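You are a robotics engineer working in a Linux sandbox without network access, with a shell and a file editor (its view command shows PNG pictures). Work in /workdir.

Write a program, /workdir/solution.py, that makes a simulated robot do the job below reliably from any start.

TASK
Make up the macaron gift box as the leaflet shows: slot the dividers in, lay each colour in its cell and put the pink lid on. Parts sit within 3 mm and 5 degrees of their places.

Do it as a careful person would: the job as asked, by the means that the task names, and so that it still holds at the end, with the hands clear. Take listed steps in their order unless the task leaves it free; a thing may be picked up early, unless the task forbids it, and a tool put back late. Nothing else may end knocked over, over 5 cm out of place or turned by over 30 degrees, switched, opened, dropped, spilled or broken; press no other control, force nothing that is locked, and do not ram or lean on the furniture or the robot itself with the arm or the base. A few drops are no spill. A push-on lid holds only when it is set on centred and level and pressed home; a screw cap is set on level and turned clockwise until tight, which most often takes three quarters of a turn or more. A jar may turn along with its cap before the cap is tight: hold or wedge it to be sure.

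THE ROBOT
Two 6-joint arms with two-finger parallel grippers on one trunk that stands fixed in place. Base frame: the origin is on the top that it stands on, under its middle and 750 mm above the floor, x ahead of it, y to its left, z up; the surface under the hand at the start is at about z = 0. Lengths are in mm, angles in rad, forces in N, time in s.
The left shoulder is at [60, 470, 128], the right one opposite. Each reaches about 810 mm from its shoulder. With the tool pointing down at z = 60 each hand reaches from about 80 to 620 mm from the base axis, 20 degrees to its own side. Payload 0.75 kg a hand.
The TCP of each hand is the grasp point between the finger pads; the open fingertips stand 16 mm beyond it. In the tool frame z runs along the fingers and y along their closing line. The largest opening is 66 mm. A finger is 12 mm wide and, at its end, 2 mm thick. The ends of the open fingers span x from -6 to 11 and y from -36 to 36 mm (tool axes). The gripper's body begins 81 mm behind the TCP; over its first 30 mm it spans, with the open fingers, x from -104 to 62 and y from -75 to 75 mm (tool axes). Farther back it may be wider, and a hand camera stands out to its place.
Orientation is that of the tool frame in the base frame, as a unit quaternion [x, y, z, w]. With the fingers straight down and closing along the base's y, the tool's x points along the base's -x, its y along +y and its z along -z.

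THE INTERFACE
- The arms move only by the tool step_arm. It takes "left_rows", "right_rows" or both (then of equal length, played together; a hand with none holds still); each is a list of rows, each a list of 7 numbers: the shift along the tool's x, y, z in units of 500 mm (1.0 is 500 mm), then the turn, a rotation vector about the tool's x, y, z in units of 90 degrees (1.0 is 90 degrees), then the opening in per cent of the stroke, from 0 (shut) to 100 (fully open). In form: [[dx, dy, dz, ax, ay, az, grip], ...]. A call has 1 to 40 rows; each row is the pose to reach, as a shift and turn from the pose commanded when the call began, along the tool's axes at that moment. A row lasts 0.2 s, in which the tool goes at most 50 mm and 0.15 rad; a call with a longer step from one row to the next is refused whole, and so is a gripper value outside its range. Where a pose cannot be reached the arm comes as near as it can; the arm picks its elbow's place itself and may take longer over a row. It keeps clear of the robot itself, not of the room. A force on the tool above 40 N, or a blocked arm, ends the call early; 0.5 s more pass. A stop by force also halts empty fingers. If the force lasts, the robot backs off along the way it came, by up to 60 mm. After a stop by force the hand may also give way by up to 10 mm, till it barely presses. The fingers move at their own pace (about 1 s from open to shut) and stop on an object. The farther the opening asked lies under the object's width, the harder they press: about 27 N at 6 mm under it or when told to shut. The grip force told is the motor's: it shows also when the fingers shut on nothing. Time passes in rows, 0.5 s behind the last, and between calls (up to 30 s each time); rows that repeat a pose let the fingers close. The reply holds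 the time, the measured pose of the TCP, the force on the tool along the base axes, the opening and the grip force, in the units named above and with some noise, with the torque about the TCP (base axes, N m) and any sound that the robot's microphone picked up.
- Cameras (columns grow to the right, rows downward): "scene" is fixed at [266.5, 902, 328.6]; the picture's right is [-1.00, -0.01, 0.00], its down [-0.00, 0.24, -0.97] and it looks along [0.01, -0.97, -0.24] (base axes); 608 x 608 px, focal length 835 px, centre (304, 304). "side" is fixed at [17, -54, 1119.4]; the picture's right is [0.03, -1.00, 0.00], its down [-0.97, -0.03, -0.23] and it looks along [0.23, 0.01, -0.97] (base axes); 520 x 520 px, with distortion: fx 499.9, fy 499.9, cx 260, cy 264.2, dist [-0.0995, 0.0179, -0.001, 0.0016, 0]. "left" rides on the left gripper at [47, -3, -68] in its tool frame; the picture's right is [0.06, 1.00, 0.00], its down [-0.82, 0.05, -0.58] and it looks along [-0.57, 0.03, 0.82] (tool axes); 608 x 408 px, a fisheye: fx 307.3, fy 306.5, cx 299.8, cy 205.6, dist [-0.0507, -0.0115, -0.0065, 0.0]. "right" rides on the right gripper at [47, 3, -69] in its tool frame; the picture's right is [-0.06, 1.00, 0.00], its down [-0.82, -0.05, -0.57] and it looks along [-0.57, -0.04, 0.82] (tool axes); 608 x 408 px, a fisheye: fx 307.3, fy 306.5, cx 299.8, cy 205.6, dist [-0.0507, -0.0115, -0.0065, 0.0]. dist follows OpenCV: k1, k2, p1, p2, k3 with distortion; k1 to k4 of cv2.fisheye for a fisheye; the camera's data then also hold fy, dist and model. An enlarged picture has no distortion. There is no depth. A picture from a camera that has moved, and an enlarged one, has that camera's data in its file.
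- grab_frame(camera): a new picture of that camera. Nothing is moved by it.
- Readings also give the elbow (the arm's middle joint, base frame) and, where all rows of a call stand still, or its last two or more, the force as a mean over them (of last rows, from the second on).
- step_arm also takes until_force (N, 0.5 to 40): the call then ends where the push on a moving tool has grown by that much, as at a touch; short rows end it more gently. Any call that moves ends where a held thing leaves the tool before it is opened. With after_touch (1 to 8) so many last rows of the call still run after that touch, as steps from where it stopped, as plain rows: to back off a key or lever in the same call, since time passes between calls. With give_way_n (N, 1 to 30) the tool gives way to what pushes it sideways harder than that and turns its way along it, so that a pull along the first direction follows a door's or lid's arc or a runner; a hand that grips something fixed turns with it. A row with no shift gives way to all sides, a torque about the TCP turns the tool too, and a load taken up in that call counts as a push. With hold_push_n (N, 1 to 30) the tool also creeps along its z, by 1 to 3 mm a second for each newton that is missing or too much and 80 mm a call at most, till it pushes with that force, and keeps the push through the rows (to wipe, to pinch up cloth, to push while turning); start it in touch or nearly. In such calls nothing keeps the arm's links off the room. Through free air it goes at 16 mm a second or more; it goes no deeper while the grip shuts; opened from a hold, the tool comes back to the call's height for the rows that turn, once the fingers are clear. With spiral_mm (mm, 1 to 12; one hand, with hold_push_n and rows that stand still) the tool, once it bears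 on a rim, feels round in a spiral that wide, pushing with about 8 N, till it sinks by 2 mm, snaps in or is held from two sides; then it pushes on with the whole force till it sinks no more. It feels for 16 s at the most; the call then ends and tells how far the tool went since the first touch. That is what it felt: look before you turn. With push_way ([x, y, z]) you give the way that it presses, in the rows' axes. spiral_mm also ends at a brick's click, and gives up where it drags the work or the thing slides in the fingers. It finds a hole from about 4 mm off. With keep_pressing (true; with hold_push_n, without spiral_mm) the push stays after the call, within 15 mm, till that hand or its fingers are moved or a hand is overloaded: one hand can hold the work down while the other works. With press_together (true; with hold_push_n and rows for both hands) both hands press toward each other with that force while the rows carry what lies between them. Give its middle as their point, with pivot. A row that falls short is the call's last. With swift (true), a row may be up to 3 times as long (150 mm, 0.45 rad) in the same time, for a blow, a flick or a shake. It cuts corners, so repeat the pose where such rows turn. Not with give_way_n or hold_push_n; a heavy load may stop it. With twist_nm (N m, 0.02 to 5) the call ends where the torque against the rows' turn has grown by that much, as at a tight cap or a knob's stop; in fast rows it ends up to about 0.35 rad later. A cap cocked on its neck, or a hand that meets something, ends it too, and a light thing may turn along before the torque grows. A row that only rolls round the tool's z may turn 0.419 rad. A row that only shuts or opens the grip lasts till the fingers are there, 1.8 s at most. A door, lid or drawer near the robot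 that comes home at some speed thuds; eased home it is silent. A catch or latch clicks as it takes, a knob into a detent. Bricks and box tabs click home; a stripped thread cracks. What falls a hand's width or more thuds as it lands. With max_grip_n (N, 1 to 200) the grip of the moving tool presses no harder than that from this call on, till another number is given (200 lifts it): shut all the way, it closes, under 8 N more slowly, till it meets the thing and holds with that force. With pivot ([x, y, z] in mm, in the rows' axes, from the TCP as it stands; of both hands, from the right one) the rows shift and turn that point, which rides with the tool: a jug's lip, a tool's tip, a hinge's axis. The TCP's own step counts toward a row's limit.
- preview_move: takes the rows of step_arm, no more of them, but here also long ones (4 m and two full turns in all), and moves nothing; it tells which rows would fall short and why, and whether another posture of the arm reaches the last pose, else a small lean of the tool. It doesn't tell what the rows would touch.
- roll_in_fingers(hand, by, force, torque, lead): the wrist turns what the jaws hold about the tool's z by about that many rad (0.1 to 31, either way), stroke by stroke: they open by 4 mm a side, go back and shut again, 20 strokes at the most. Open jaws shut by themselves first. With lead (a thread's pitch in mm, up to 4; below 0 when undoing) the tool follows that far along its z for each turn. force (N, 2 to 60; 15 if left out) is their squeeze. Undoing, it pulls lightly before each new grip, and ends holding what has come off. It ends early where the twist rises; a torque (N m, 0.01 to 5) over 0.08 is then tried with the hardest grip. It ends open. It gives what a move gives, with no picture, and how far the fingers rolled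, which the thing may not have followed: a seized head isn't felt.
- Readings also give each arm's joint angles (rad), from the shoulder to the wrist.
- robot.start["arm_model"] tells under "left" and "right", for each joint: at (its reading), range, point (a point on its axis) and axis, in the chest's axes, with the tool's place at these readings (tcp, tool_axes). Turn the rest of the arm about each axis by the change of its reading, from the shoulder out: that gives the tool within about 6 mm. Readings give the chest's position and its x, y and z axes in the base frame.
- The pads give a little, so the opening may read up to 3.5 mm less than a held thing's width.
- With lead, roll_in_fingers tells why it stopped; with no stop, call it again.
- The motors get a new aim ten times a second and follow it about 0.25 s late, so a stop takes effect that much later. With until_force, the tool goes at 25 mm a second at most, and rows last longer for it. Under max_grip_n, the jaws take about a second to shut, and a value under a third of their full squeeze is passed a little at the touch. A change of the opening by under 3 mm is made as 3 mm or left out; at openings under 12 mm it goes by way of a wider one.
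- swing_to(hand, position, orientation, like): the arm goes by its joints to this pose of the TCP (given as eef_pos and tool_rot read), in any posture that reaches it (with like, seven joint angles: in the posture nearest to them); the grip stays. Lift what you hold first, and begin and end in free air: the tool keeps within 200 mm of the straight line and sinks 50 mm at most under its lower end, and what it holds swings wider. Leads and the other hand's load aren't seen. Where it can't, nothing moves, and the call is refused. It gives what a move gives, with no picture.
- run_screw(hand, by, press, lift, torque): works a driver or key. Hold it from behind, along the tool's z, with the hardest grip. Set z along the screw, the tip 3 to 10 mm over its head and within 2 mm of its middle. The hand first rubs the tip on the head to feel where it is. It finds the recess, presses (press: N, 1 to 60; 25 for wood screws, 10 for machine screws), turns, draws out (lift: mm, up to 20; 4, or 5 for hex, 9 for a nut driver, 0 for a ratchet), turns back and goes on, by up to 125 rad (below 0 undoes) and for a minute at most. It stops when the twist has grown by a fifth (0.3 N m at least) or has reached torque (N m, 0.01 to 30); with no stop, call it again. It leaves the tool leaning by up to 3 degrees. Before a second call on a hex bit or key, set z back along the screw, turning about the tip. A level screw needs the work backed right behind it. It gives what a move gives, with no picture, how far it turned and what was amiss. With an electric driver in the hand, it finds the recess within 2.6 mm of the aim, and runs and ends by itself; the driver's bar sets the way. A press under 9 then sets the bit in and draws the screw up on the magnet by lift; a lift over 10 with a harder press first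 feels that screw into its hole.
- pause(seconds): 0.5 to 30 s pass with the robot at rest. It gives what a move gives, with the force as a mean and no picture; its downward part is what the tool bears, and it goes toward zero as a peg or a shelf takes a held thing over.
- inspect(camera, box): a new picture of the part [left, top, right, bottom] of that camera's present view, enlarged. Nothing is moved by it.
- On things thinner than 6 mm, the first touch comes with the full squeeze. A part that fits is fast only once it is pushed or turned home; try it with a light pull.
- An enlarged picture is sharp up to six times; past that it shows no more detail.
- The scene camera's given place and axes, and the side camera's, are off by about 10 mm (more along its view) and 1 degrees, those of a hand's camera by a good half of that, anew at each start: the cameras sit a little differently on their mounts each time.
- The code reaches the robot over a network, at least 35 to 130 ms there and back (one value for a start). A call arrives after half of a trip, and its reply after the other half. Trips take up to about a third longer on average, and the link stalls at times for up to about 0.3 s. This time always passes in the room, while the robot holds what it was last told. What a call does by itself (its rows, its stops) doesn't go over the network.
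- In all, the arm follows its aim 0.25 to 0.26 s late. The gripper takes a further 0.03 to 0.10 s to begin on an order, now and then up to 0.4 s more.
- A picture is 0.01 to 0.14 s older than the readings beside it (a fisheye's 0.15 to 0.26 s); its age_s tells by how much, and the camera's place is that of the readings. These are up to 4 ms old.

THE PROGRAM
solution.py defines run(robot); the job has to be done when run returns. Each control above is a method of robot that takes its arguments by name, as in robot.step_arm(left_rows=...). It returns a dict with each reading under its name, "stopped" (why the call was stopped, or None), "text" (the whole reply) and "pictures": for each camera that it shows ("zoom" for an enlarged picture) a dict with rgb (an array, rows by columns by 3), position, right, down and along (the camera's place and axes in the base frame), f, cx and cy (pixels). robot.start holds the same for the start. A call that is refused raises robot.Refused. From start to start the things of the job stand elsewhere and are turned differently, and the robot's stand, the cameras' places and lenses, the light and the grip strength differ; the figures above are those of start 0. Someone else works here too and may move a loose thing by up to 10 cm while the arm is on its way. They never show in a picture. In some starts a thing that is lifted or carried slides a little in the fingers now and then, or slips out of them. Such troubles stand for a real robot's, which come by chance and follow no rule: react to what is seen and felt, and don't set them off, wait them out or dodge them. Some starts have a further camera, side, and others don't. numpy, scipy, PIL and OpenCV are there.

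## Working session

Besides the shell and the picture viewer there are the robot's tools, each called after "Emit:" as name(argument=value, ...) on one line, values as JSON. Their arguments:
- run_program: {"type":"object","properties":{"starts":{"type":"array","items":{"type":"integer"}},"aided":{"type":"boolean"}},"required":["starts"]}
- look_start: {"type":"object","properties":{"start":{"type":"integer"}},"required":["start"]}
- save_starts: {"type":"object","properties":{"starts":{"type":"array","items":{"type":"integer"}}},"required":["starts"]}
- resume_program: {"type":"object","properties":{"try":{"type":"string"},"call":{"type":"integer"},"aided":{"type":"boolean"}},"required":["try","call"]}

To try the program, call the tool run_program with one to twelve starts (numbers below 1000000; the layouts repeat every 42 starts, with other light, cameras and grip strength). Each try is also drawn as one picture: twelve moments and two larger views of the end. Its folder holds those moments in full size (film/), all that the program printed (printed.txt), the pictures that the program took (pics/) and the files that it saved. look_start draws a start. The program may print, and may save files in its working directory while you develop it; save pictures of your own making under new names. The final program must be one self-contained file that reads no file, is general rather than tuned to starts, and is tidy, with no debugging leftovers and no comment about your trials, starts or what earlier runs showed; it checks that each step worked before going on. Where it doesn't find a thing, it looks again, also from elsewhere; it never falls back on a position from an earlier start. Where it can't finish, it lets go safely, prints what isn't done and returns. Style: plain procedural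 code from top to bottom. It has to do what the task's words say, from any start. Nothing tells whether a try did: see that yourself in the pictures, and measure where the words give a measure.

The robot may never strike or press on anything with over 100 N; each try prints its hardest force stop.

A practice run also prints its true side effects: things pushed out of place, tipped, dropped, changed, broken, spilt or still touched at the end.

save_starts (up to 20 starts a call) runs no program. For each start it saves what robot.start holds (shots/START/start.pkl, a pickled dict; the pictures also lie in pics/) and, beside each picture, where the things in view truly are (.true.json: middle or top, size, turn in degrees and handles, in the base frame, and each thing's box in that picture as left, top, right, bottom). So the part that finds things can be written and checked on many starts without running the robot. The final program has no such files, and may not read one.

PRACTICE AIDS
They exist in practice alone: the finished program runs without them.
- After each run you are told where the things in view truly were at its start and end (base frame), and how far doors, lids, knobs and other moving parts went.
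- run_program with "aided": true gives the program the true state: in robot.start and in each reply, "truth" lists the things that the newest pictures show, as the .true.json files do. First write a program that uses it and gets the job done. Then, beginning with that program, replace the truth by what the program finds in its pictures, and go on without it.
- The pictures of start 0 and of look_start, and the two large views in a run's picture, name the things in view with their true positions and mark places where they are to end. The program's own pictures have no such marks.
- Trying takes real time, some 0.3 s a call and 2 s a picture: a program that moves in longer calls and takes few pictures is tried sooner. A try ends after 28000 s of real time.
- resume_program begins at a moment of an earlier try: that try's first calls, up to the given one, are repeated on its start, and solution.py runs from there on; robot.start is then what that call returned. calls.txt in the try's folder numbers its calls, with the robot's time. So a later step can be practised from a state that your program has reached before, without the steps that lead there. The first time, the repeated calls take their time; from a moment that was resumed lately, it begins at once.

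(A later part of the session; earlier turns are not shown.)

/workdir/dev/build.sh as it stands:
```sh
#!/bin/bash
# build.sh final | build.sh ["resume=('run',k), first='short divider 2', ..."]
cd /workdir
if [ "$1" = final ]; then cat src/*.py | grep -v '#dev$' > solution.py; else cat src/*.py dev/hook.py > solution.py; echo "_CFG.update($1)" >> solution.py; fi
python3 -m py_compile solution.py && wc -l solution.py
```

```bash
cd /workdir && dev/build.sh final && awk 'length>120' solution.py | wc -l; grep -nE "NOTE|DBG|TRACE|ERR\b|#dev|open\(|pickle|truth|_tb|imwrite|save" solution.py; head -110 solution.py
```

```text
1802 solution.py
0
"""Makes up the macaron gift box: first the dividers, then the macarons, then the lid.

The hand cameras find the things by fitting solid models to the colour edges in their pictures,
and the same fits calibrate the arms. The right hand sets the dividers and the lid while the left
camera watches from the side. The left hand lays the macarons.

Lengths are in mm and angles in rad. A pose is a 4 x 4 matrix. The pose of a thing is that of the
middle of its foot, with x along its long side and z up.
"""
from itertools import product

import cv2
import numpy as np
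from scipy.optimize import least_squares
from scipy.spatial import ConvexHull
from scipy.spatial.transform import Rotation

HANDS = ('left', 'right')
TABLE, OTHER, SLATE, CARD, PINK, WINE, GOLD, BLUE, BEIGE, RED, ORANGE, FINGER = range(12)

# The leaflet's plan: the middle of each cell in the box, and the colour that goes there.
PLAN = {(-75, 25): BLUE, (-25, 25): BEIGE, (25, 25): RED, (75, 25): ORANGE,
        (-75, -25): RED, (-25, -25): ORANGE, (25, -25): BLUE, (75, -25): BEIGE}
COLOUR_NAMES = {BLUE: 'blue', BEIGE: 'beige', RED: 'red', ORANGE: 'orange'}
FLOOR, RIM, PLINTH = 4, 26, 5.5
DIVIDER_HEIGHT, MACARON_HEIGHT, LID_HEIGHT = 23, 26, 31
FULL_GAP = 66
FINGERTIP = (3, 0, 16)
PLAY = np.array([5, 11, 7.8, 1.5, 1.6, 5.1]) / 1000

# Each material's chroma (log R/G, log B/G) against the table: two ends of a line and a tolerance.
TINTS = {TABLE: ((-0.03, -0.05), (0.02, 0.02), 0.06), SLATE: ((0.04, 0.09), (0.15, 0.2), 0.07),
         CARD: ((0.14, 0.0), (0.21, 0.12), 0.07), PINK: ((0.42, 0.1), (0.75, 0.3), 0.13),
         WINE: ((0.55, 0.12), (1.3, 0.36), 0.17), GOLD: ((0.28, -0.25), (0.5, -1.2), 0.13),
         BLUE: ((-0.15, 0.4), (-0.45, 0.65), 0.12), BEIGE: ((0.3, -0.14), (0.42, -0.33), 0.08),
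         RED: ((0.95, 0.15), (1.6, 0.3), 0.16), ORANGE: ((0.52, -0.55), (0.85, -1.1), 0.13)}

arms = {}
things = {}
room = {}
sightings = []


def require(condition, trouble):
    """Ends the present attempt at a step unless a condition holds."""
    if not condition:
        raise RuntimeError(trouble)


# ---------------------------------------------------------------- poses

def frame(position=(0, 0, 0), turn=(0, 0, 0)):
    pose = np.eye(4)
    pose[:3, :3] = cv2.Rodrigues(np.array(turn, float))[0]
    pose[:3, 3] = position
    return pose


def inverse(pose):
    back = np.eye(4)
    back[:3, :3] = pose[:3, :3].T
    back[:3, 3] = -pose[:3, :3].T @ pose[:3, 3]
    return back


def apply(pose, points):
    return np.asarray(points, float) @ pose[:3, :3].T + pose[:3, 3]


def twist(pose):
    """The shift and the rotation vector of a pose, as six numbers."""
    return np.r_[pose[:3, 3], Rotation.from_matrix(pose[:3, :3]).as_rotvec()]


def difference(pose, target):
    """The shift and the turn, in base axes, that take a pose to a target."""
    return np.r_[target[:3, 3] - pose[:3, 3], twist(target @ inverse(pose))[3:]]


def wrap(angle):
    return (angle + np.pi) % (2 * np.pi) - np.pi


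def heading_of(pose):
    return np.arctan2(pose[1, 0], pose[0, 0])


def upright(position, heading):
    return frame(position, (0, 0, heading))


def raised(pose, height):
    return frame((0, 0, height)) @ pose


def pointing(position, heading, lean=0):
    """The tool pose with the fingertips at a position and the camera facing along a heading."""
    return upright(position, heading) @ frame(turn=(0, np.pi - lean, 0)) @ inverse(frame(FINGERTIP))


# ---------------------------------------------------------------- solid models

def solid(corners, material, outlined=True):
    """A convex solid. The edges of an outlined one are looked for in the pictures."""
    corners = np.array(corners, float)
    hull = ConvexHull(corners)
    edges = [corners[np.intersect1d(hull.simplices[face], hull.simplices[other])]
             for face, others in enumerate(hull.neighbors) for other in others
             if outlined and other > face and hull.equations[face, :3] @ hull.equations[other, :3] < 0.9999]
    return dict(corners=corners, planes=np.unique(hull.equations.round(5), axis=0), edges=edges, material=material)
```

Emit:
run_program(starts=[32,33,34,35,36,37,38,39,40,41])

```text
start 32: the program ran to its end; ended at 803 s after 490 calls; force stops 0; side effects: none; picture: runs/037_start32/film.png
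truly, at the start (base frame, mm): gift box middle [393.0, -41.0, 13.0], turned -172.0 degrees; long divider middle [256.0, -249.0, 20.0], turned -116.0 degrees; short divider middle [170.0, -207.0, 20.0], turned -116.0 degrees; short divider middle [199.0, -221.0, 20.0], turned -116.0 degrees; short divider middle [227.0, -235.0, 20.0], turned -116.0 degrees; red macaron middle [409.0, 293.0, 17.0], turned -84.0 degrees; orange macaron middle [489.0, 227.0, 17.0], turned -47.0 degrees; blue macaron middle [329.0, 358.0, 17.0], turned -10.0 degrees; beige macaron middle [344.0, 213.0, 17.0], turned 27.0 degrees; blue macaron middle [417.0, 220.0, 17.0], turned -73.0 degrees; beige macaron middle [402.0, 365.0, 17.0], turned -36.0 degrees; red macaron middle [482.0, 300.0, 17.0], turned 1.0 degrees; orange macaron middle [337.0, 285.0, 17.0], turned 38.0 degrees; gift box lid middle [397.0, -250.0, 26.0], turned -78.0 degrees; square tray middle [409.0, 293.0, 6.0], turned -84.0 degrees; black macaron middle [474.0, 373.0, 17.0], turned -84.0 degrees
truly, at the end (base frame, mm): gift box middle [219.0, -5.0, 13.0], turned 179.0 degrees; long divider middle [218.0, -5.0, 16.0], turned -1.0 degrees; short divider middle [169.0, -5.0, 16.0], turned -91.0 degrees; short divider middle [269.0, -6.0, 16.0], turned -91.0 degrees; short divider middle [219.0, -5.0, 16.0], turned -91.0 degrees; red macaron middle [245.0, 20.0, 17.0], turned -129.0 degrees; orange macaron middle [294.0, 19.0, 17.0], turned -136.0 degrees; blue macaron middle [243.0, -31.0, 17.0], turned -55.0 degrees; beige macaron middle [194.0, 20.0, 17.0], turned -3.0 degrees; blue macaron middle [144.0, 21.0, 17.0], turned -118.0 degrees; beige macaron middle [293.0, -32.0, 17.0], turned -82.0 degrees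; red macaron middle [143.0, -29.0, 17.0], turned -150.0 degrees; orange macaron middle [193.0, -30.0, 17.0], turned -7.0 degrees; gift box lid middle [219.0, -5.0, 32.0], turned -1.0 degrees; black macaron middle [474.0, 373.0, 17.0], turned -84.0 degrees; square tray middle [409.0, 293.0, 6.0], turned -84.0 degrees
Trouble: the box is no longer where it was.
The gift box is made up.

start 33: the program ran to its end; ended at 735 s after 454 calls; force stops 0; side effects: none; picture: runs/037_start33/film.png
truly, at the start (base frame, mm): gift box middle [186.0, -68.0, 13.0], turned 33.0 degrees; long divider middle [383.0, -340.0, 20.0], turned -97.0 degrees; short divider middle [287.0, -329.0, 20.0], turned -97.0 degrees; short divider middle [319.0, -333.0, 20.0], turned -97.0 degrees; short divider middle [351.0, -336.0, 20.0], turned -97.0 degrees; red macaron middle [370.0, 228.0, 17.0], turned -120.0 degrees; orange macaron middle [396.0, 128.0, 17.0], turned -83.0 degrees; blue macaron middle [344.0, 328.0, 17.0], turned -46.0 degrees; beige macaron middle [270.0, 202.0, 17.0], turned -9.0 degrees; blue macaron middle [333.0, 165.0, 17.0], turned -109.0 degrees; beige macaron middle [407.0, 291.0, 17.0], turned -72.0 degrees; red macaron middle [433.0, 191.0, 17.0], turned -35.0 degrees; orange macaron middle [307.0, 265.0, 17.0], turned 2.0 degrees; gift box lid middle [545.0, -385.0, 26.0], turned 55.0 degrees; square tray middle [370.0, 228.0, 6.0], turned -120.0 degrees; divider rack middle [335.0, -334.0, 8.0], turned -97.0 degrees
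truly, at the end (base frame, mm): gift box middle [218.0, -8.0, 13.0], turned -1.0 degrees; long divider middle [219.0, -8.0, 16.0], turned -1.0 degrees; short divider middle [168.0, -7.0, 16.0], turned -91.0 degrees; short divider middle [269.0, -9.0, 16.0], turned -91.0 degrees; short divider middle [218.0, -8.0, 16.0], turned -91.0 degrees; red macaron middle [143.0, -31.0, 17.0], turned 149.0 degrees; orange macaron middle [294.0, 16.0, 17.0], turned -99.0 degrees; blue macaron middle [144.0, 19.0, 17.0], turned -63.0 degrees; beige macaron middle [293.0, -34.0, 17.0], turned -25.0 degrees; blue macaron middle [242.0, -34.0, 17.0], turned -140.0 degrees; beige macaron middle [194.0, 18.0, 17.0], turned -118.0 degrees; red macaron middle [244.0, 17.0, 17.0], turned 158.0 degrees; orange macaron middle [193.0, -33.0, 17.0], turned -29.0 degrees; gift box lid middle [218.0, -8.0, 32.0], turned 179.0 degrees; divider rack middle [334.0, -334.0, 8.0], turned -97.0 degrees; square tray middle [370.0, 228.0, 6.0], turned -120.0 degrees
The gift box is made up.

start 34: the program ran to its end; ended at 787 s after 484 calls; force stops 0; side effects: none; picture: runs/037_start34/film.png
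truly, at the start (base frame, mm): gift box middle [321.0, -28.0, 13.0], turned -137.0 degrees; long divider middle [354.0, -265.0, 20.0], turned -72.0 degrees; short divider middle [263.0, -294.0, 20.0], turned -72.0 degrees; short divider middle [293.0, -284.0, 20.0], turned -72.0 degrees; short divider middle [324.0, -275.0, 20.0], turned -72.0 degrees; red macaron middle [335.0, 279.0, 17.0], turned -110.0 degrees; orange macaron middle [378.0, 186.0, 17.0], turned -73.0 degrees; blue macaron middle [292.0, 373.0, 17.0], turned -36.0 degrees; beige macaron middle [241.0, 236.0, 17.0], turned 1.0 degrees; blue macaron middle [310.0, 211.0, 17.0], turned -99.0 degrees; beige macaron middle [360.0, 348.0, 17.0], turned -62.0 degrees; red macaron middle [404.0, 254.0, 17.0], turned -25.0 degrees; orange macaron middle [267.0, 305.0, 17.0], turned 12.0 degrees; gift box lid middle [470.0, -315.0, 26.0], turned -90.0 degrees; square tray middle [335.0, 279.0, 6.0], turned -110.0 degrees; black macaron middle [429.0, 323.0, 17.0], turned -110.0 degrees
truly, at the end (base frame, mm): gift box middle [214.0, -17.0, 13.0], turned -175.0 degrees; long divider middle [214.0, -17.0, 16.0], turned 5.0 degrees; short divider middle [164.0, -21.0, 16.0], turned -85.0 degrees; short divider middle [263.0, -13.0, 16.0], turned -85.0 degrees; short divider middle [214.0, -17.0, 16.0], turned -85.0 degrees; red macaron middle [236.0, 10.0, 17.0], turned -152.0 degrees; orange macaron middle [286.0, 14.0, 17.0], turned -112.0 degrees; blue macaron middle [240.0, -39.0, 17.0], turned -93.0 degrees; beige macaron middle [187.0, 6.0, 17.0], turned -26.0 degrees; blue macaron middle [137.0, 2.0, 17.0], turned -141.0 degrees; beige macaron middle [291.0, -35.0, 17.0], turned -104.0 degrees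; red macaron middle [140.0, -48.0, 17.0], turned -111.0 degrees; orange macaron middle [192.0, -43.0, 17.0], turned -30.0 degrees; gift box lid middle [214.0, -17.0, 32.0], turned -175.0 degrees; divider rack middle [310.0, -279.0, 8.0], turned -72.0 degrees; square tray middle [335.0, 279.0, 6.0], turned -110.0 degrees
Trouble: the box is no longer where it was.
The gift box is made up.

start 35: the program ran to its end; ended at 757 s after 477 calls; force stops 0; side effects: none; picture: runs/037_start35/film.png
truly, at the start (base frame, mm): gift box middle [311.0, -38.0, 13.0], turned 172.0 degrees; long divider middle [230.0, -297.0, 20.0], turned -96.0 degrees; short divider middle [134.0, -286.0, 20.0], turned -96.0 degrees; short divider middle [166.0, -290.0, 20.0], turned -96.0 degrees; short divider middle [198.0, -293.0, 20.0], turned -96.0 degrees; red macaron middle [312.0, 266.0, 17.0], turned -93.0 degrees; orange macaron middle [381.0, 189.0, 17.0], turned -56.0 degrees; blue macaron middle [244.0, 343.0, 17.0], turned -19.0 degrees; beige macaron middle [235.0, 198.0, 17.0], turned 18.0 degrees; blue macaron middle [308.0, 193.0, 17.0], turned -82.0 degrees; beige macaron middle [317.0, 339.0, 17.0], turned -45.0 degrees; red macaron middle [385.0, 262.0, 17.0], turned -8.0 degrees; orange macaron middle [239.0, 270.0, 17.0], turned 29.0 degrees; gift box lid middle [406.0, -413.0, 26.0], turned -64.0 degrees; square tray middle [312.0, 266.0, 6.0], turned -93.0 degrees; black macaron middle [390.0, 335.0, 17.0], turned -93.0 degrees
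truly, at the end (base frame, mm): gift box middle [221.0, -8.0, 13.0], turned -178.0 degrees; long divider middle [221.0, -9.0, 16.0], turned 2.0 degrees; short divider middle [172.0, -10.0, 16.0], turned -88.0 degrees; short divider middle [272.0, -6.0, 16.0], turned -88.0 degrees; short divider middle [222.0, -8.0, 16.0], turned -88.0 degrees; red macaron middle [245.0, 18.0, 17.0], turned -122.0 degrees; orange macaron middle [296.0, 20.0, 17.0], turned -86.0 degrees; blue macaron middle [248.0, -32.0, 17.0], turned -64.0 degrees; beige macaron middle [195.0, 17.0, 17.0], turned 2.0 degrees; blue macaron middle [145.0, 15.0, 17.0], turned -66.0 degrees; beige macaron middle [298.0, -31.0, 17.0], turned -88.0 degrees; red macaron middle [148.0, -36.0, 17.0], turned -52.0 degrees; orange macaron middle [198.0, -34.0, 17.0], turned 0.0 degrees; gift box lid middle [221.0, -9.0, 32.0], turned 2.0 degrees; black macaron middle [390.0, 335.0, 17.0], turned -93.0 degrees; square tray middle [312.0, 266.0, 6.0], turned -93.0 degrees
The gift box is made up.

start 36: the program ran to its end; ended at 721 s after 458 calls; force stops 0; side effects: none; picture: runs/037_start36/film.png
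truly, at the start (base frame, mm): gift box middle [276.0, 19.0, 13.0], turned -67.0 degrees; long divider middle [234.0, -237.0, 20.0], turned -96.0 degrees; short divider middle [139.0, -227.0, 20.0], turned -96.0 degrees; short divider middle [171.0, -230.0, 20.0], turned -96.0 degrees; short divider middle [202.0, -234.0, 20.0], turned -96.0 degrees; red macaron middle [340.0, 316.0, 17.0], turned -110.0 degrees; orange macaron middle [383.0, 222.0, 17.0], turned -73.0 degrees; blue macaron middle [297.0, 410.0, 17.0], turned -36.0 degrees; beige macaron middle [247.0, 273.0, 17.0], turned 1.0 degrees; blue macaron middle [315.0, 248.0, 17.0], turned -99.0 degrees; beige macaron middle [366.0, 385.0, 17.0], turned -62.0 degrees; red macaron middle [409.0, 291.0, 17.0], turned -25.0 degrees; orange macaron middle [272.0, 342.0, 17.0], turned 12.0 degrees; gift box lid middle [419.0, -336.0, 26.0], turned 153.0 degrees; black macaron middle [434.0, 359.0, 17.0], turned -110.0 degrees; square tray middle [340.0, 316.0, 6.0], turned -110.0 degrees
truly, at the end (base frame, mm): gift box middle [219.0, -14.0, 13.0], turned 4.0 degrees; long divider middle [219.0, -15.0, 16.0], turned 4.0 degrees; short divider middle [169.0, -18.0, 16.0], turned -86.0 degrees; short divider middle [269.0, -11.0, 16.0], turned -86.0 degrees; short divider middle [219.0, -14.0, 16.0], turned -86.0 degrees; red macaron middle [244.0, 13.0, 17.0], turned -152.0 degrees; orange macaron middle [196.0, -40.0, 17.0], turned -114.0 degrees; blue macaron middle [246.0, -38.0, 17.0], turned -93.0 degrees; beige macaron middle [193.0, 8.0, 17.0], turned -25.0 degrees; blue macaron middle [143.0, 6.0, 17.0], turned -142.0 degrees; beige macaron middle [296.0, -33.0, 17.0], turned -119.0 degrees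; red macaron middle [146.0, -44.0, 17.0], turned -97.0 degrees; orange macaron middle [293.0, 15.0, 17.0], turned -15.0 degrees; gift box lid middle [219.0, -14.0, 32.0], turned -176.0 degrees; square tray middle [340.0, 316.0, 6.0], turned -110.0 degrees; black macaron middle [434.0, 359.0, 17.0], turned -110.0 degrees
The gift box is made up.

start 37: the program ran to its end; ended at 297 s after 104 calls; force stops 0; side effects: none; picture: runs/037_start37/film.png
truly, at the start (base frame, mm): gift box middle [284.0, -92.0, 13.0], turned -7.0 degrees; long divider middle [319.0, -336.0, 20.0], turned -82.0 degrees; short divider middle [224.0, -349.0, 20.0], turned -82.0 degrees; short divider middle [256.0, -345.0, 20.0], turned -82.0 degrees; short divider middle [287.0, -341.0, 20.0], turned -82.0 degrees; red macaron middle [253.0, 171.0, 17.0], turned -118.0 degrees; orange macaron middle [283.0, 72.0, 17.0], turned -81.0 degrees; blue macaron middle [223.0, 270.0, 17.0], turned -44.0 degrees; beige macaron middle [154.0, 141.0, 17.0], turned -7.0 degrees; blue macaron middle [219.0, 107.0, 17.0], turned -107.0 degrees; beige macaron middle [287.0, 236.0, 17.0], turned -70.0 degrees; red macaron middle [318.0, 137.0, 17.0], turned -33.0 degrees; orange macaron middle [188.0, 205.0, 17.0], turned 4.0 degrees; gift box lid middle [515.0, -387.0, 26.0], turned 100.0 degrees; black macaron middle [352.0, 202.0, 17.0], turned -118.0 degrees; square tray middle [253.0, 171.0, 6.0], turned -118.0 degrees
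truly, at the end (base frame, mm): gift box middle [284.0, -92.0, 13.0], turned -7.0 degrees; long divider middle [319.0, -336.0, 20.0], turned -82.0 degrees; short divider middle [224.0, -349.0, 20.0], turned -82.0 degrees; short divider middle [256.0, -345.0, 20.0], turned -82.0 degrees; short divider middle [287.0, -341.0, 20.0], turned -82.0 degrees; red macaron middle [253.0, 171.0, 17.0], turned -118.0 degrees; orange macaron middle [283.0, 72.0, 17.0], turned -81.0 degrees; blue macaron middle [223.0, 270.0, 17.0], turned -44.0 degrees; beige macaron middle [154.0, 141.0, 17.0], turned -7.0 degrees; blue macaron middle [219.0, 107.0, 17.0], turned -107.0 degrees; red macaron middle [318.0, 137.0, 17.0], turned -33.0 degrees; orange macaron middle [188.0, 205.0, 17.0], turned 4.0 degrees; gift box lid middle [515.0, -387.0, 26.0], turned 100.0 degrees; divider rack middle [272.0, -343.0, 8.0], turned -82.0 degrees; square tray middle [253.0, 171.0, 6.0], turned -118.0 degrees; wooden spoon middle [260.0, 770.0, 18.0], turned 90.0 degrees
Trouble: the box cannot be brought within reach.
Trouble: the box cannot be brought within reach.
Trouble: the box cannot be brought within reach.
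Trouble: the box cannot be brought within reach.
Trouble: the box cannot be brought within reach.
Trouble: the box cannot be brought within reach.
Trouble: the box cannot be brought within reach.
Not done: the long divider, the short divider 1, the short divider 2, the short divider 3, the blue macaron 1, the beige macaron 1, the red macaron 1, the orange macaron 1, the red macaron 2, the orange macaron 2, the blue macaron 2, the beige macaron 2, the last look at the blue macaron 1, the last look at the beige macaron 1, the last look at the red macaron 1, the last look at the orange macaron 1, the last look at the red macaron 2, the last look at the orange macaron 2, the last look at the blue macaron 2, the last look at the beige macaron 2, the lid.

start 38: the program ran to its end; ended at 758 s after 441 calls; force stops 0; side effects: none; picture: runs/037_start38/film.png
truly, at the start (base frame, mm): gift box middle [278.0, 4.0, 13.0], turned 176.0 degrees; long divider middle [356.0, -205.0, 20.0], turned -87.0 degrees; short divider middle [260.0, -210.0, 20.0], turned -87.0 degrees; short divider middle [292.0, -208.0, 20.0], turned -87.0 degrees; short divider middle [324.0, -206.0, 20.0], turned -87.0 degrees; red macaron middle [397.0, 241.0, 17.0], turned -85.0 degrees; orange macaron middle [476.0, 174.0, 17.0], turned -48.0 degrees; blue macaron middle [318.0, 307.0, 17.0], turned -11.0 degrees; beige macaron middle [331.0, 162.0, 17.0], turned 26.0 degrees; blue macaron middle [404.0, 168.0, 17.0], turned -74.0 degrees; beige macaron middle [391.0, 313.0, 17.0], turned -37.0 degrees; red macaron middle [470.0, 247.0, 17.0], turned 0.0 degrees; orange macaron middle [325.0, 234.0, 17.0], turned 37.0 degrees; gift box lid middle [384.0, -443.0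, 26.0], turned 12.0 degrees; square tray middle [397.0, 241.0, 6.0], turned -85.0 degrees; black macaron middle [464.0, 320.0, 17.0], turned -85.0 degrees
truly, at the end (base frame, mm): gift box middle [219.0, -5.0, 13.0], turned 179.0 degrees; long divider middle [219.0, -5.0, 16.0], turned -1.0 degrees; short divider middle [169.0, -4.0, 16.0], turned -91.0 degrees; short divider middle [269.0, -5.0, 16.0], turned -91.0 degrees; short divider middle [219.0, -5.0, 16.0], turned -90.0 degrees; red macaron middle [143.0, -29.0, 17.0], turned 169.0 degrees; orange macaron middle [294.0, 20.0, 17.0], turned 146.0 degrees; blue macaron middle [244.0, -30.0, 17.0], turned -57.0 degrees; beige macaron middle [293.0, -30.0, 17.0], turned 10.0 degrees; blue macaron middle [145.0, 21.0, 17.0], turned -106.0 degrees; beige macaron middle [195.0, 21.0, 17.0], turned -84.0 degrees; red macaron middle [245.0, 20.0, 17.0], turned -90.0 degrees; orange macaron middle [194.0, -29.0, 17.0], turned 6.0 degrees; gift box lid middle [219.0, -5.0, 32.0], turned 180.0 degrees; black macaron middle [464.0, 320.0, 17.0], turned -85.0 degrees; square tray middle [397.0, 241.0, 6.0], turned -85.0 degrees
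The gift box is made up.

start 39: the program ran to its end; ended at 735 s after 473 calls; force stops 0; side effects: none; picture: runs/037_start39/film.png
truly, at the start (base frame, mm): gift box middle [349.0, -56.0, 13.0], turned 134.0 degrees; long divider middle [366.0, -364.0, 20.0], turned -98.0 degrees; short divider middle [271.0, -350.0, 20.0], turned -98.0 degrees; short divider middle [303.0, -354.0, 20.0], turned -98.0 degrees; short divider middle [335.0, -359.0, 20.0], turned -98.0 degrees; red macaron middle [303.0, 277.0, 17.0], turned -69.0 degrees; orange macaron middle [397.0, 234.0, 17.0], turned -32.0 degrees; blue macaron middle [209.0, 319.0, 17.0], turned 5.0 degrees; beige macaron middle [261.0, 183.0, 17.0], turned 42.0 degrees; blue macaron middle [329.0, 208.0, 17.0], turned -58.0 degrees; beige macaron middle [277.0, 345.0, 17.0], turned -21.0 degrees; red macaron middle [371.0, 302.0, 17.0], turned 16.0 degrees; orange macaron middle [235.0, 251.0, 17.0], turned 53.0 degrees; gift box lid middle [466.0, -326.0, 26.0], turned -93.0 degrees; square tray middle [303.0, 277.0, 6.0], turned -69.0 degrees; black macaron middle [346.0, 371.0, 17.0], turned -69.0 degrees
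truly, at the end (base frame, mm): gift box middle [223.0, 2.0, 13.0], turned -179.0 degrees; long divider middle [223.0, 2.0, 16.0], turned 1.0 degrees; short divider middle [173.0, 1.0, 16.0], turned -90.0 degrees; short divider middle [273.0, 2.0, 16.0], turned -89.0 degrees; short divider middle [223.0, 2.0, 16.0], turned -90.0 degrees; red macaron middle [149.0, -24.0, 17.0], turned -99.0 degrees; orange macaron middle [199.0, -23.0, 17.0], turned -17.0 degrees; blue macaron middle [148.0, 26.0, 17.0], turned 4.0 degrees; beige macaron middle [198.0, 27.0, 17.0], turned 27.0 degrees; blue macaron middle [248.0, -22.0, 17.0], turned -88.0 degrees; beige macaron middle [299.0, -22.0, 17.0], turned -67.0 degrees; red macaron middle [248.0, 28.0, 17.0], turned -28.0 degrees; orange macaron middle [298.0, 26.0, 17.0], turned 38.0 degrees; gift box lid middle [223.0, 2.0, 32.0], turned 1.0 degrees; black macaron middle [346.0, 371.0, 17.0], turned -69.0 degrees; divider rack middle [320.0, -357.0, 8.0], turned -99.0 degrees
The gift box is made up.

start 40: the program ran to its end; ended at 741 s after 463 calls; force stops 0; side effects: none; picture: runs/037_start40/film.png
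truly, at the start (base frame, mm): gift box middle [268.0, -11.0, 13.0], turned 13.0 degrees; long divider middle [227.0, -227.0, 20.0], turned -55.0 degrees; short divider middle [148.0, -283.0, 20.0], turned -55.0 degrees; short divider middle [175.0, -264.0, 20.0], turned -55.0 degrees; short divider middle [201.0, -246.0, 20.0], turned -55.0 degrees; red macaron middle [304.0, 325.0, 17.0], turned -102.0 degrees; orange macaron middle [360.0, 239.0, 17.0], turned -65.0 degrees; blue macaron middle [248.0, 412.0, 17.0], turned -28.0 degrees; beige macaron middle [217.0, 269.0, 17.0], turned 9.0 degrees; blue macaron middle [289.0, 254.0, 17.0], turned -91.0 degrees; beige macaron middle [319.0, 397.0, 17.0], turned -54.0 degrees; red macaron middle [375.0, 310.0, 17.0], turned -17.0 degrees; orange macaron middle [233.0, 340.0, 17.0], turned 20.0 degrees; gift box lid middle [380.0, -225.0, 26.0], turned -100.0 degrees; square tray middle [304.0, 325.0, 6.0], turned -102.0 degrees; black macaron middle [391.0, 381.0, 17.0], turned -102.0 degrees
truly, at the end (base frame, mm): gift box middle [219.0, -5.0, 13.0], turned -1.0 degrees; long divider middle [219.0, -5.0, 16.0], turned -1.0 degrees; short divider middle [169.0, -4.0, 16.0], turned 89.0 degrees; short divider middle [269.0, -6.0, 16.0], turned -91.0 degrees; short divider middle [219.0, -5.0, 16.0], turned -91.0 degrees; red macaron middle [245.0, 20.0, 17.0], turned -147.0 degrees; orange macaron middle [293.0, 17.0, 17.0], turned -94.0 degrees; blue macaron middle [243.0, -31.0, 17.0], turned -89.0 degrees; beige macaron middle [195.0, 21.0, 17.0], turned -22.0 degrees; blue macaron middle [144.0, 21.0, 17.0], turned -91.0 degrees; beige macaron middle [293.0, -32.0, 17.0], turned -95.0 degrees; red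 macaron middle [143.0, -28.0, 17.0], turned -137.0 degrees; orange macaron middle [194.0, -30.0, 17.0], turned -24.0 degrees; gift box lid middle [219.0, -5.0, 32.0], turned -1.0 degrees; black macaron middle [391.0, 381.0, 17.0], turned -102.0 degrees; square tray middle [304.0, 325.0, 6.0], turned -102.0 degrees
The gift box is made up.

start 41: the program ran to its end; ended at 801 s after 493 calls; force stops 0; side effects: none; picture: runs/037_start41/film.png
truly, at the start (base frame, mm): gift box middle [425.0, 13.0, 13.0], turned -21.0 degrees; long divider middle [216.0, -163.0, 20.0], turned -119.0 degrees; short divider middle [132.0, -117.0, 20.0], turned -119.0 degrees; short divider middle [160.0, -132.0, 20.0], turned -119.0 degrees; short divider middle [188.0, -148.0, 20.0], turned -119.0 degrees; red macaron middle [267.0, 321.0, 17.0], turned -100.0 degrees; orange macaron middle [326.0, 236.0, 17.0], turned -63.0 degrees; blue macaron middle [208.0, 406.0, 17.0], turned -26.0 degrees; beige macaron middle [182.0, 262.0, 17.0], turned 11.0 degrees; blue macaron middle [254.0, 249.0, 17.0], turned -89.0 degrees; beige macaron middle [280.0, 393.0, 17.0], turned -52.0 degrees; red macaron middle [339.0, 308.0, 17.0], turned -15.0 degrees; orange macaron middle [195.0, 334.0, 17.0], turned 22.0 degrees; gift box lid middle [366.0, -309.0, 26.0], turned -81.0 degrees; square tray middle [267.0, 321.0, 6.0], turned -100.0 degrees; black macaron middle [352.0, 380.0, 17.0], turned -100.0 degrees
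truly, at the end (base frame, mm): gift box middle [213.0, 20.0, 13.0], turned -22.0 degrees; long divider middle [212.0, 20.0, 16.0], turned -22.0 degrees; short divider middle [166.0, 39.0, 16.0], turned 68.0 degrees; short divider middle [259.0, 1.0, 16.0], turned -112.0 degrees; short divider middle [212.0, 20.0, 16.0], turned -112.0 degrees; red macaron middle [133.0, 25.0, 17.0], turned -77.0 degrees; orange macaron middle [292.0, 14.0, 17.0], turned -87.0 degrees; blue macaron middle [226.0, -13.0, 17.0], turned -3.0 degrees; beige macaron middle [199.0, 52.0, 17.0], turned -11.0 degrees; blue macaron middle [151.0, 71.0, 17.0], turned -95.0 degrees; beige macaron middle [273.0, -31.0, 17.0], turned -104.0 degrees; red macaron middle [245.0, 34.0, 17.0], turned -51.0 degrees; orange macaron middle [179.0, 6.0, 17.0], turned -15.0 degrees; gift box lid middle [213.0, 19.0, 32.0], turned -22.0 degrees; black macaron middle [352.0, 380.0, 17.0], turned -100.0 degrees; square tray middle [267.0, 321.0, 6.0], turned -100.0 degrees
Trouble: the lid does not sit on the box.
The gift box is made up.
```

```bash
cd /workdir && ls runs/037_start37 runs/037_start37/pics | head -80; cat src/e_finding.py
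```

```text
runs/037_start37:
calls.txt
film
film.png
pics
printed.txt
solution.py

runs/037_start37/pics:
000_left.json
000_left.png
000_right.json
000_right.png
000_scene.json
000_scene.png
000_side.json
000_side.png
004_right.json
004_right.png
006_right.json
006_right.png
008_right.json
008_right.png
011_right.json
011_right.png
014_right.json
014_right.png
016_right.json
016_right.png
019_right.json
019_right.png
022_right.json
022_right.png
025_right.json
025_right.png
028_right.json
028_right.png
031_right.json
031_right.png
034_right.json
034_right.png
038_left.json
038_left.png
041_left.json
041_left.png
043_left.json
043_left.png
045_left.json
045_left.png
048_left.json
048_left.png
051_left.json
051_left.png
054_left.json
054_left.png
056_left.json
056_left.png
060_right.json
060_right.png
062_right.json
062_right.png
065_right.json
065_right.png
069_right.json
069_right.png
071_right.json
071_right.png
073_right.json
073_right.png
076_right.json
076_right.png
080_right.json
080_right.png
082_right.json
082_right.png
084_right.json
084_right.png
087_right.json
087_right.png
091_right.json

# ---------------------------------------------------------------- finding things

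UNSEEN = frame((0, 0, -1000))
RESTING = (10, 10, 2, 0.01, 0.01, 0.08)
UNSURE = (25, 25, 25, 0.08, 0.08, 0.15)
ASKEW = (15, 15, 15, 0.15, 0.15, 0.15)
LEVEL = (0.001, 0.001, 0.001)
GRID = np.stack(np.meshgrid(np.arange(-100, 780, 4), np.arange(-700, 700, 4), indexing='ij'), -1)


def as_view(hand, picture):
    """A picture with its camera's true pose, and with its colours as shares of the table's."""
    arm = arms[hand]
    return dict(picture, hand=hand, angles=arm['angles'], pose=things[hand]['pose'] @ arm['mount'],
                image=picture['rgb'] / arm['white'])


def take_view(robot, hand):
    return as_view(hand, robot.grab_frame(camera=hand)['pictures'][hand])


def enlarged_view(robot, hand, point, radius):
    """An enlarged picture of the room round a point."""
    lens = robot.start['pictures'][hand]
    seen = apply(inverse(things[hand]['pose'] @ arms[hand]['mount']), point)
    half = min(200, radius * lens['f'] / np.linalg.norm(seen))
    middle = np.clip(project(lens, seen)[0], half, np.array(lens['rgb'].shape[1::-1]) - half)
    part = [int(value) for value in np.r_[middle - half, middle + half]]
    return as_view(hand, robot.inspect(camera=hand, box=part)['pictures']['zoom'])


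def find_mount(hand, view):
    """Finds how a camera truly sits on its hand from where it sees the fingertips."""
    tool, best = things[hand]['pose'], (None, 0)
    for shift in ((0, 0), (8, 0), (-8, 0), (0, 8), (0, -8), (8, 8), (-8, -8), (8, -8), (-8, 8)):
        if best[1] < 0.8:
            best = best_fit(best, fit(view, hand, (8, 8, 8, 0.015, 0.015, 0.015), tool @ frame(shift + (0,))))
    if best[1] > 0.6:
        arms[hand]['mount'] = inverse(best[0]) @ view['pose']
    return best[1] > 0.6


def viewpoint(hand, point, heading=None, distance=190, lean=0):
    """A tool pose from which the camera sees a point just short of the fingertips.

    The tool leans outward by the given angle, or by the nearest one at which the arm gets there.
    """
    outward = bearing(hand, point)
    heading = outward if heading is None else heading
    for back in range(0, 300, 50):
        for angle in sorted(np.arange(-0.5, 1, 0.1), key=lambda angle: abs(angle - lean)):
            aim = upright(point, outward) @ frame(turn=(0, -angle, 0)) @ upright((0, 0, 0), heading - outward)
            target = aim @ frame((22 - 0.36 * distance, 0, distance), (0, np.pi, 0))
            target[:3, 3] -= back * upright((0, 0, 0), outward)[:3, 0]
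            angles = posture(hand, target)
            if angles is not None and not elbow_jut(hand, angles):
                return target
    return things[hand]['pose']


def sweep(robot, hand, outward=0.45, stops=(180, 330, 480, 610)):
    """Pictures along the table, on a line so far from its middle toward the hand's shoulder."""
    views = []
    for ahead in stops:
        travel(robot, hand, viewpoint(hand, (ahead, outward * shoulder(hand)[1], 0), 0, 300))
        views.append(take_view(robot, hand))
    return views


def from_above(view, height, masks):
    """The colours that a picture shows at the points of the grid, and how steeply it sees them.

    The steepness is 0 where a point is not seen, or is hidden by the hand or by one of the masking things.
    """
    hand = view['hand']
    camera = true_tool(hand, view['angles'])[0] @ arms[hand]['mount']
    points = np.c_[GRID.reshape(-1, 2), np.full(GRID.size // 2, height)]
    steep = (camera[2, 3] - height) / np.linalg.norm(points - camera[:3, 3], axis=1)
    seen = apply(inverse(camera), points)
    pixels = project(view, seen)
    clear = in_picture(view, pixels) & (steep > 0.5)
    for foot in ((0, 0, 0), shoulder('left'), shoulder('right')):
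        clear &= np.linalg.norm((points - foot)[:, :2], axis=1) > 100
    to_camera = inverse(things[hand]['pose'] @ arms[hand]['mount'])
    scene = [(things[name]['shape'], to_camera @ things[name]['pose']) for name in family(hand)]
    scene += [(things[name]['shape'], inverse(camera) @ things[name]['pose']) for name in masks]
    clear[clear] = cast(scene, seen[clear] / np.linalg.norm(seen[clear], axis=1)[:, None])[2] < 0
    colours = cv2.remap(cv2.GaussianBlur(view['image'], (0, 0), 1), pixels.reshape(GRID.shape).astype(np.float32),
                        None, cv2.INTER_LINEAR)
    return colours, (steep * clear).reshape(GRID.shape[:2])


def mosaic(views, height, masks=()):
    """The table from above, each spot from the picture that sees it most steeply, and which spots are seen."""
    colours, steep = map(np.array, zip(*(from_above(view, height, masks) for view in views)))
    return np.take_along_axis(colours, steep.argmax(0)[None, ..., None], 0)[0], steep.max(0) > 0


def find_wall(views):
    """Notes where the table ends on the right, which is where the wall stands."""
    colours, seen = mosaic(views, 0)
    table = ((likeness(colours, TABLE) > 0.5) & seen)[(GRID[:, 0, 0] > 200) & (GRID[:, 0, 0] < 640)].mean(0)
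    across = GRID[0, :, 1]
    room['wall'] = across[(across < room['wall']) & (table < 0.25)].max(initial=-660)
    NOTE('wall', room['wall'])  #dev


def rectangle(half, heading, hole=(-1, -1)):
    """A filter that takes the mean over a turned rectangle of the grid, less a hole in it."""
    span = np.arange(-36, 37) * 4
    x, y = np.meshgrid(span, span, indexing='ij')
    along = np.abs(x * np.cos(heading) + y * np.sin(heading))
    across = np.abs(y * np.cos(heading) - x * np.sin(heading))
    inside = (along <= half[0]) & (across <= half[1]) & ((along > hole[0]) | (across > hole[1]))
    return (inside / inside.sum()).astype(np.float32)


def peaks(scores, least, apart):
    """The grid indices of the highest scores that lie some mm apart, best first."""
    scores, found = scores.copy(), []
    while scores.max() > least and len(found) < 6:
        found.append(np.unravel_index(scores.argmax(), scores.shape))
        scores[np.linalg.norm(GRID - GRID[found[-1]], axis=2) < apart] = -np.inf
    return found


def candidates(views, name):
    """The likeliest poses of a thing in some pictures, by its colours and outline from above."""
    if 'macaron' in name:
        colours, seen = mosaic(views, 19)
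        like = (likeness(colours, things[name]['shape']['materials'][0]) * seen).astype(np.float32)
        disc = cv2.filter2D(like, -1, rectangle((13, 13), 0))
        scores = disc - cv2.filter2D(like, -1, rectangle((34, 34), 0, (26, 26)))
        scores[(np.linalg.norm(GRID - shoulder('left')[:2], axis=2) > 600) | (GRID[..., 1] > 535)] = 0
        for twin in twins(name):
            scores[np.linalg.norm(GRID - things[twin]['pose'][:2, 3], axis=2) < 28] = 0
        return [frame((*GRID[peak], FLOOR)) for peak in peaks(scores, 0.4, 34)[:3]]
    if 'divider' in name:
        half, hole = (half_length(name), 10), (-1, -1)
        colours, seen = mosaic(views, 14, [other for other in SEATS if other != name])
        like = likeness(colours, GOLD)
        ground = 1 - like
    else:
        half, hole, materials, height = {'box': ((102, 52), (-1, -1), (CARD, GOLD, BLUE, BEIGE, RED, ORANGE), 13),
                                         'lid': ((106, 56), (88, 38), (PINK, WINE), 22),
                                         'rack': ((65, 62), (-1, -1), (SLATE, GOLD), 8)}[name]
        colours, seen = mosaic(views, height)
        like = np.max([likeness(colours, material) for material in materials], 0)
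        ground = likeness(colours, TABLE)
    like, ground = np.where(seen, like, 0.25), np.where(seen, ground, 0.5)
    headings = np.arange(0, np.pi, np.pi / 36)
    scores = np.array([cv2.filter2D(like, -1, rectangle(half, heading, hole))
                       * cv2.filter2D(ground, -1, rectangle(np.add(half, 24), heading, np.add(half, 8)))
                       for heading in headings])
    return [upright((*GRID[peak], 0), headings[scores[:, peak[0], peak[1]].argmax()])
            for peak in peaks(scores.max(0), 0.15, 80)[:3]]


def nearest_turn(pose, old, turns):
    """The pose of a thing that looks the same so many times a turn, turned to lie nearest to its old one."""
    step = 2 * np.pi / turns
    return pose @ upright((0, 0, 0), step * np.round(wrap(heading_of(old) - heading_of(pose)) / step))


def search(view, name, slack, any_way_round):
    """Looks for a thing anywhere near the middle of a picture. Returns its pose and the share of its edges."""
    old, best = things[name]['pose'], (None, 0)
    for start in candidates([view], name)[:2]:
        start = nearest_turn(start, old, 4 if name == 'rack' else 2)
        for turn in range(4 if any_way_round else 1):
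            best = best_fit(best, fit(view, name, slack, start @ upright((0, 0, 0), turn * np.pi / 2)))
        if best[1] > 0.75:
            break
    return best


def look(robot, hand, name, slack=RESTING):
    """Takes a picture and notes where a thing stands in it. Returns whether it was found."""
    view, thing = take_view(robot, hand), things[name]
    if 'macaron' in name:
        return recognise_macaron(view, name)
    if 'divider' in name:
        return recognise_fallen([view], name)
    expected = thing['pose'] if slack is ASKEW else upright(thing['pose'][:3, 3] * (1, 1, 0), heading_of(thing['pose']))
    pose, share = fit(view, name, slack, expected)
    any_way_round = name == 'rack' and slack is UNSURE
    if share < 0.7 or any_way_round:
        wider = np.maximum(slack, (15, 15, 0, 0, 0, 0.1))
        pose, share = best_fit((pose, share), search(view, name, wider, any_way_round))
    if share < 0.5:
        return False
    if slack is RESTING and np.linalg.norm(pose[:2, 3] - expected[:2, 3]) > 8:
        thing['touches'] += 1
        NOTE('MOVED', name, (pose - expected)[:3, 3], round(share, 2))  #dev
    place(name, pose)
    sightings.append(dict(hand=hand, angles=view['angles'], spot=(name, thing['touches']),
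                          seen=inverse(view['pose']) @ pose))
    return True


def recognise_macaron(view, name):
    """Notes where a macaron is in a picture: as expected, elsewhere, on top of other things, or not lying flat."""
    old = things[name]['pose']
    pose, share = fit(view, name, (8, 8, 2) + LEVEL, upright(old[:3, 3], heading_of(old)))
    for spot in candidates([view], name)[:2] if share < 0.7 else ():
        for height in (0, 12, 24):
            start = upright(raised(spot, height)[:3, 3], heading_of(old))
            pose, share = best_fit((pose, share), fit(view, name, (8, 8, 3) + LEVEL, start))
    NOTE('recognise', name, round(share, 2), pose[:3, 3], (pose - old)[:3, 3])  #dev
    if share < 0.7 and recognise_fallen([view], name, max(0.55, share + 0.2)):
        return True
    if share > 0.45:
        place(name, pose)
    return share > 0.45


def rate_pose(views, name, pose):
    """Fits a fallen thing to some pictures in turn. Returns its pose, and a score that slightly prefers it upright."""
    slacks = ((10, 10, 10, 0.3, 0.2, 0.2), (4, 4, 4, 0.1, 0.04, 0.04), (2, 2, 2, 0.05, 0.02, 0.02))
    shares, centre = [], things[name]['shape']['centre']
    for view, slack in zip(views, slacks):
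        place(view['hand'], view['pose'] @ inverse(arms[view['hand']]['mount']))
        pose, share = fit(view, name, slack, pose)
        shares.append(share)
    sunk = max(0, -outline(name, pose)[:, 2].min())
    mistaken = any(np.linalg.norm(middle_of(twin) - apply(pose, centre)) < 12 for twin in twins(name))
    DBG(pose, shares)  #dev
    return raised(pose, sunk), 0 if mistaken else np.mean(shares) + 0.01 * pose[2, 2] - 0.03 * max(0, sunk - 3)


def recognise_fallen(views, name, least=0.55):
    """Notes how a fallen thing lies in some pictures: flat, leaning or on its edge, on the table or on other things."""
    camera, centre = views[0]['pose'][:3, 3], frame(things[name]['shape']['centre'])

    def rolled(pose, angle):
        return pose @ centre @ frame(turn=(angle, 0, 0)) @ inverse(centre)

    starts = [things[name]['pose']]
    if name in SEATS:
        starts.append(things['box']['pose'] @ SEATS[name])
        heights, turns, rolls = (8, 28), (0,), (0, 0.8, -0.8, 1.57, -1.57, 2.4, -2.4)
    else:
        heights, turns, rolls = (22, 36), np.arange(4) * np.pi / 4, (0.6, -0.6, 1.57)
    for spot, height, turn, roll in product(candidates(views[:1], name)[:2], heights, turns, rolls):
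        point = camera + (raised(spot, 14)[:3, 3] - camera) * (camera[2] - height) / (camera[2] - 14)
        starts.append(rolled(upright(point, heading_of(spot) + turn) @ inverse(centre), roll))
    best = best_fit(*(rate_pose(views, name, start) for start in starts))
    pose, score = best_fit(best, rate_pose(views, name, rolled(best[0], np.pi)))
    if score > least:
        place(name, pose)
    NOTE('fallen', len(views), name, round(score, 2), apply(pose, centre[:3, 3]), pose[2, :3], np.degrees(heading_of(pose)).round())  #dev
    return score > least


def refine(view, name, slack, least=0.55):
    """Corrects a thing's pose from a picture that should show it. Returns whether it is about there."""
    pose, share = fit(view, name, slack)
    for shift in np.r_[np.diag(slack), -np.diag(slack)] if share <= least else ():
        other = fit(view, name, slack, things[name]['pose'] @ frame(shift[:3], shift[3:]))
        if other[1] > max(share, 0.55):
            pose, share = other
    NOTE('refine', view['hand'], name, round(share, 2), twist(inverse(things[name]['pose']) @ pose) * (1, 1, 1, 57.3, 57.3, 57.3))  #dev
    if share > least:
        place(name, pose)
    return share > least


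def calibrate():
    """Finds the errors of the arms under which the sightings agree and show the things flat on the table."""
    spread = np.tile(np.r_[0.02, 0.02, 0.02, 0.05, 0.05, 0.05, [0.015] * 4, 1, 1, 1, [0.005] * 3], len(HANDS))
    spots = {sighting['spot'] for sighting in sightings}
    groups = [[sighting['spot'] == spot for sighting in sightings] for spot in spots]

    def misfits(shares):
        errors = dict(zip(HANDS, np.split(shares * spread, len(HANDS))))
        poses = np.array([true_tool(sighting['hand'], sighting['angles'], errors[sighting['hand']])[0]
                          @ arms[sighting['hand']]['mount'] @ sighting['seen'] for sighting in sightings])
        parts = [shares, poses[:, 2, 3], 200 * poses[:, 2, :2].ravel()]
        for group in groups:
            headings = np.arctan2(poses[group, 1, 0], poses[group, 0, 0])
            flat = np.c_[poses[group, :2, 3], 150 * wrap(2 * (headings - headings[0]))]
            parts.append((flat - flat.mean(0)).ravel())
        return np.concatenate(parts)

    result = least_squares(misfits, np.concatenate([arms[hand]['errors'] for hand in HANDS]) / spread,
                           loss='soft_l1', f_scale=2, max_nfev=15)
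    for hand, errors in zip(HANDS, np.split(result.x * spread, len(HANDS))):
        arms[hand]['errors'] = errors
        note_hand(hand)
    for sighting in sightings:
        name, touches = sighting['spot']
        if touches == things[name]['touches']:
            place(name, true_tool(sighting['hand'], sighting['angles'])[0] @ arms[sighting['hand']]['mount']
                  @ sighting['seen'])
    NOTE('calibrated', len(sightings), np.sqrt(np.mean(result.fun[32:] ** 2)).round(2), np.abs(result.fun[32:]).max().round(1))  #dev


def is_unseen(name):
    return things[name]['pose'][2, 3] < -100


def hover(robot, hand, name, turn, aside=0):
    """Brings a camera over a thing: across it, then turned by an angle, then moved to the side."""
    point = middle_of(name) * (1, 1, 0)
    outward = bearing(hand, point)
    heading = outward + wrap(2 * (heading_of(things[name]['pose']) + turn - outward) + np.pi) / 2
    travel(robot, hand, viewpoint(hand, apply(upright(point, heading), (0, aside, 0)), heading))


def study(robot, hand, name):
    """Looks at a fallen thing from above and from two sides to make out how it lies."""
    views = []
    for turn, aside in ((0, 0), (np.pi / 2, 70), (np.pi / 2, -70)):
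        hover(robot, hand, name, turn, aside)
        views.append(take_view(robot, hand))
    require(recognise_fallen(views, name), f'the {name} is not to be seen')


def find(robot, hand, name, slack=RESTING, views=None):
    """Looks at a thing from above. If it isn't there, looks over the table for it and tries again."""
    park(robot, other_hand(hand))
    last = things[name]['pose']
    spots = candidates(views, name) if views else [] if is_unseen(name) else [last]
    for turn in (0, 0.8):
        for pose in spots:
            place(name, nearest_turn(pose, things[name]['pose'], 2))
            hover(robot, hand, name, turn)
            if look(robot, hand, name, slack):
                return
        if not turn:
            views = sweep(robot, hand, 0.45, (40, 180, 330, 480, 610)) + sweep(robot, hand, 0, (400, 200))
            spots = candidates(views, name)
    place(name, last)
    raise RuntimeError(f'the {name} is not to be seen')


def survey(robot, hand, names):
    """Finds the named things, and looks at them from several sides to calibrate the arm.

    Returns the pictures of the hand's side of the table.
    """
    park(robot, other_hand(hand))
    views = sweep(robot, hand)
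    arms[hand]['white'] = table_colour(views)
    for view in views:
        view['image'] = view['rgb'] / arms[hand]['white']
    require(find_mount(hand, views[-1]), f'the {hand} fingers are not to be seen')
    for name in names:
        find(robot, hand, name, UNSURE, views if is_unseen(name) else None)
        calibrate()
        for turn, distance, lean in ((1.4, 150, 0), (-1.4, 160, 0.1), (0, 150, 0.4))[:3 if name == 'box' else 1]:
            point = things[name]['pose'][:3, 3]
            travel(robot, hand, viewpoint(hand, point, bearing(hand, point) + turn, distance, lean))
            look(robot, hand, name, UNSURE)
        calibrate()
    return views
```

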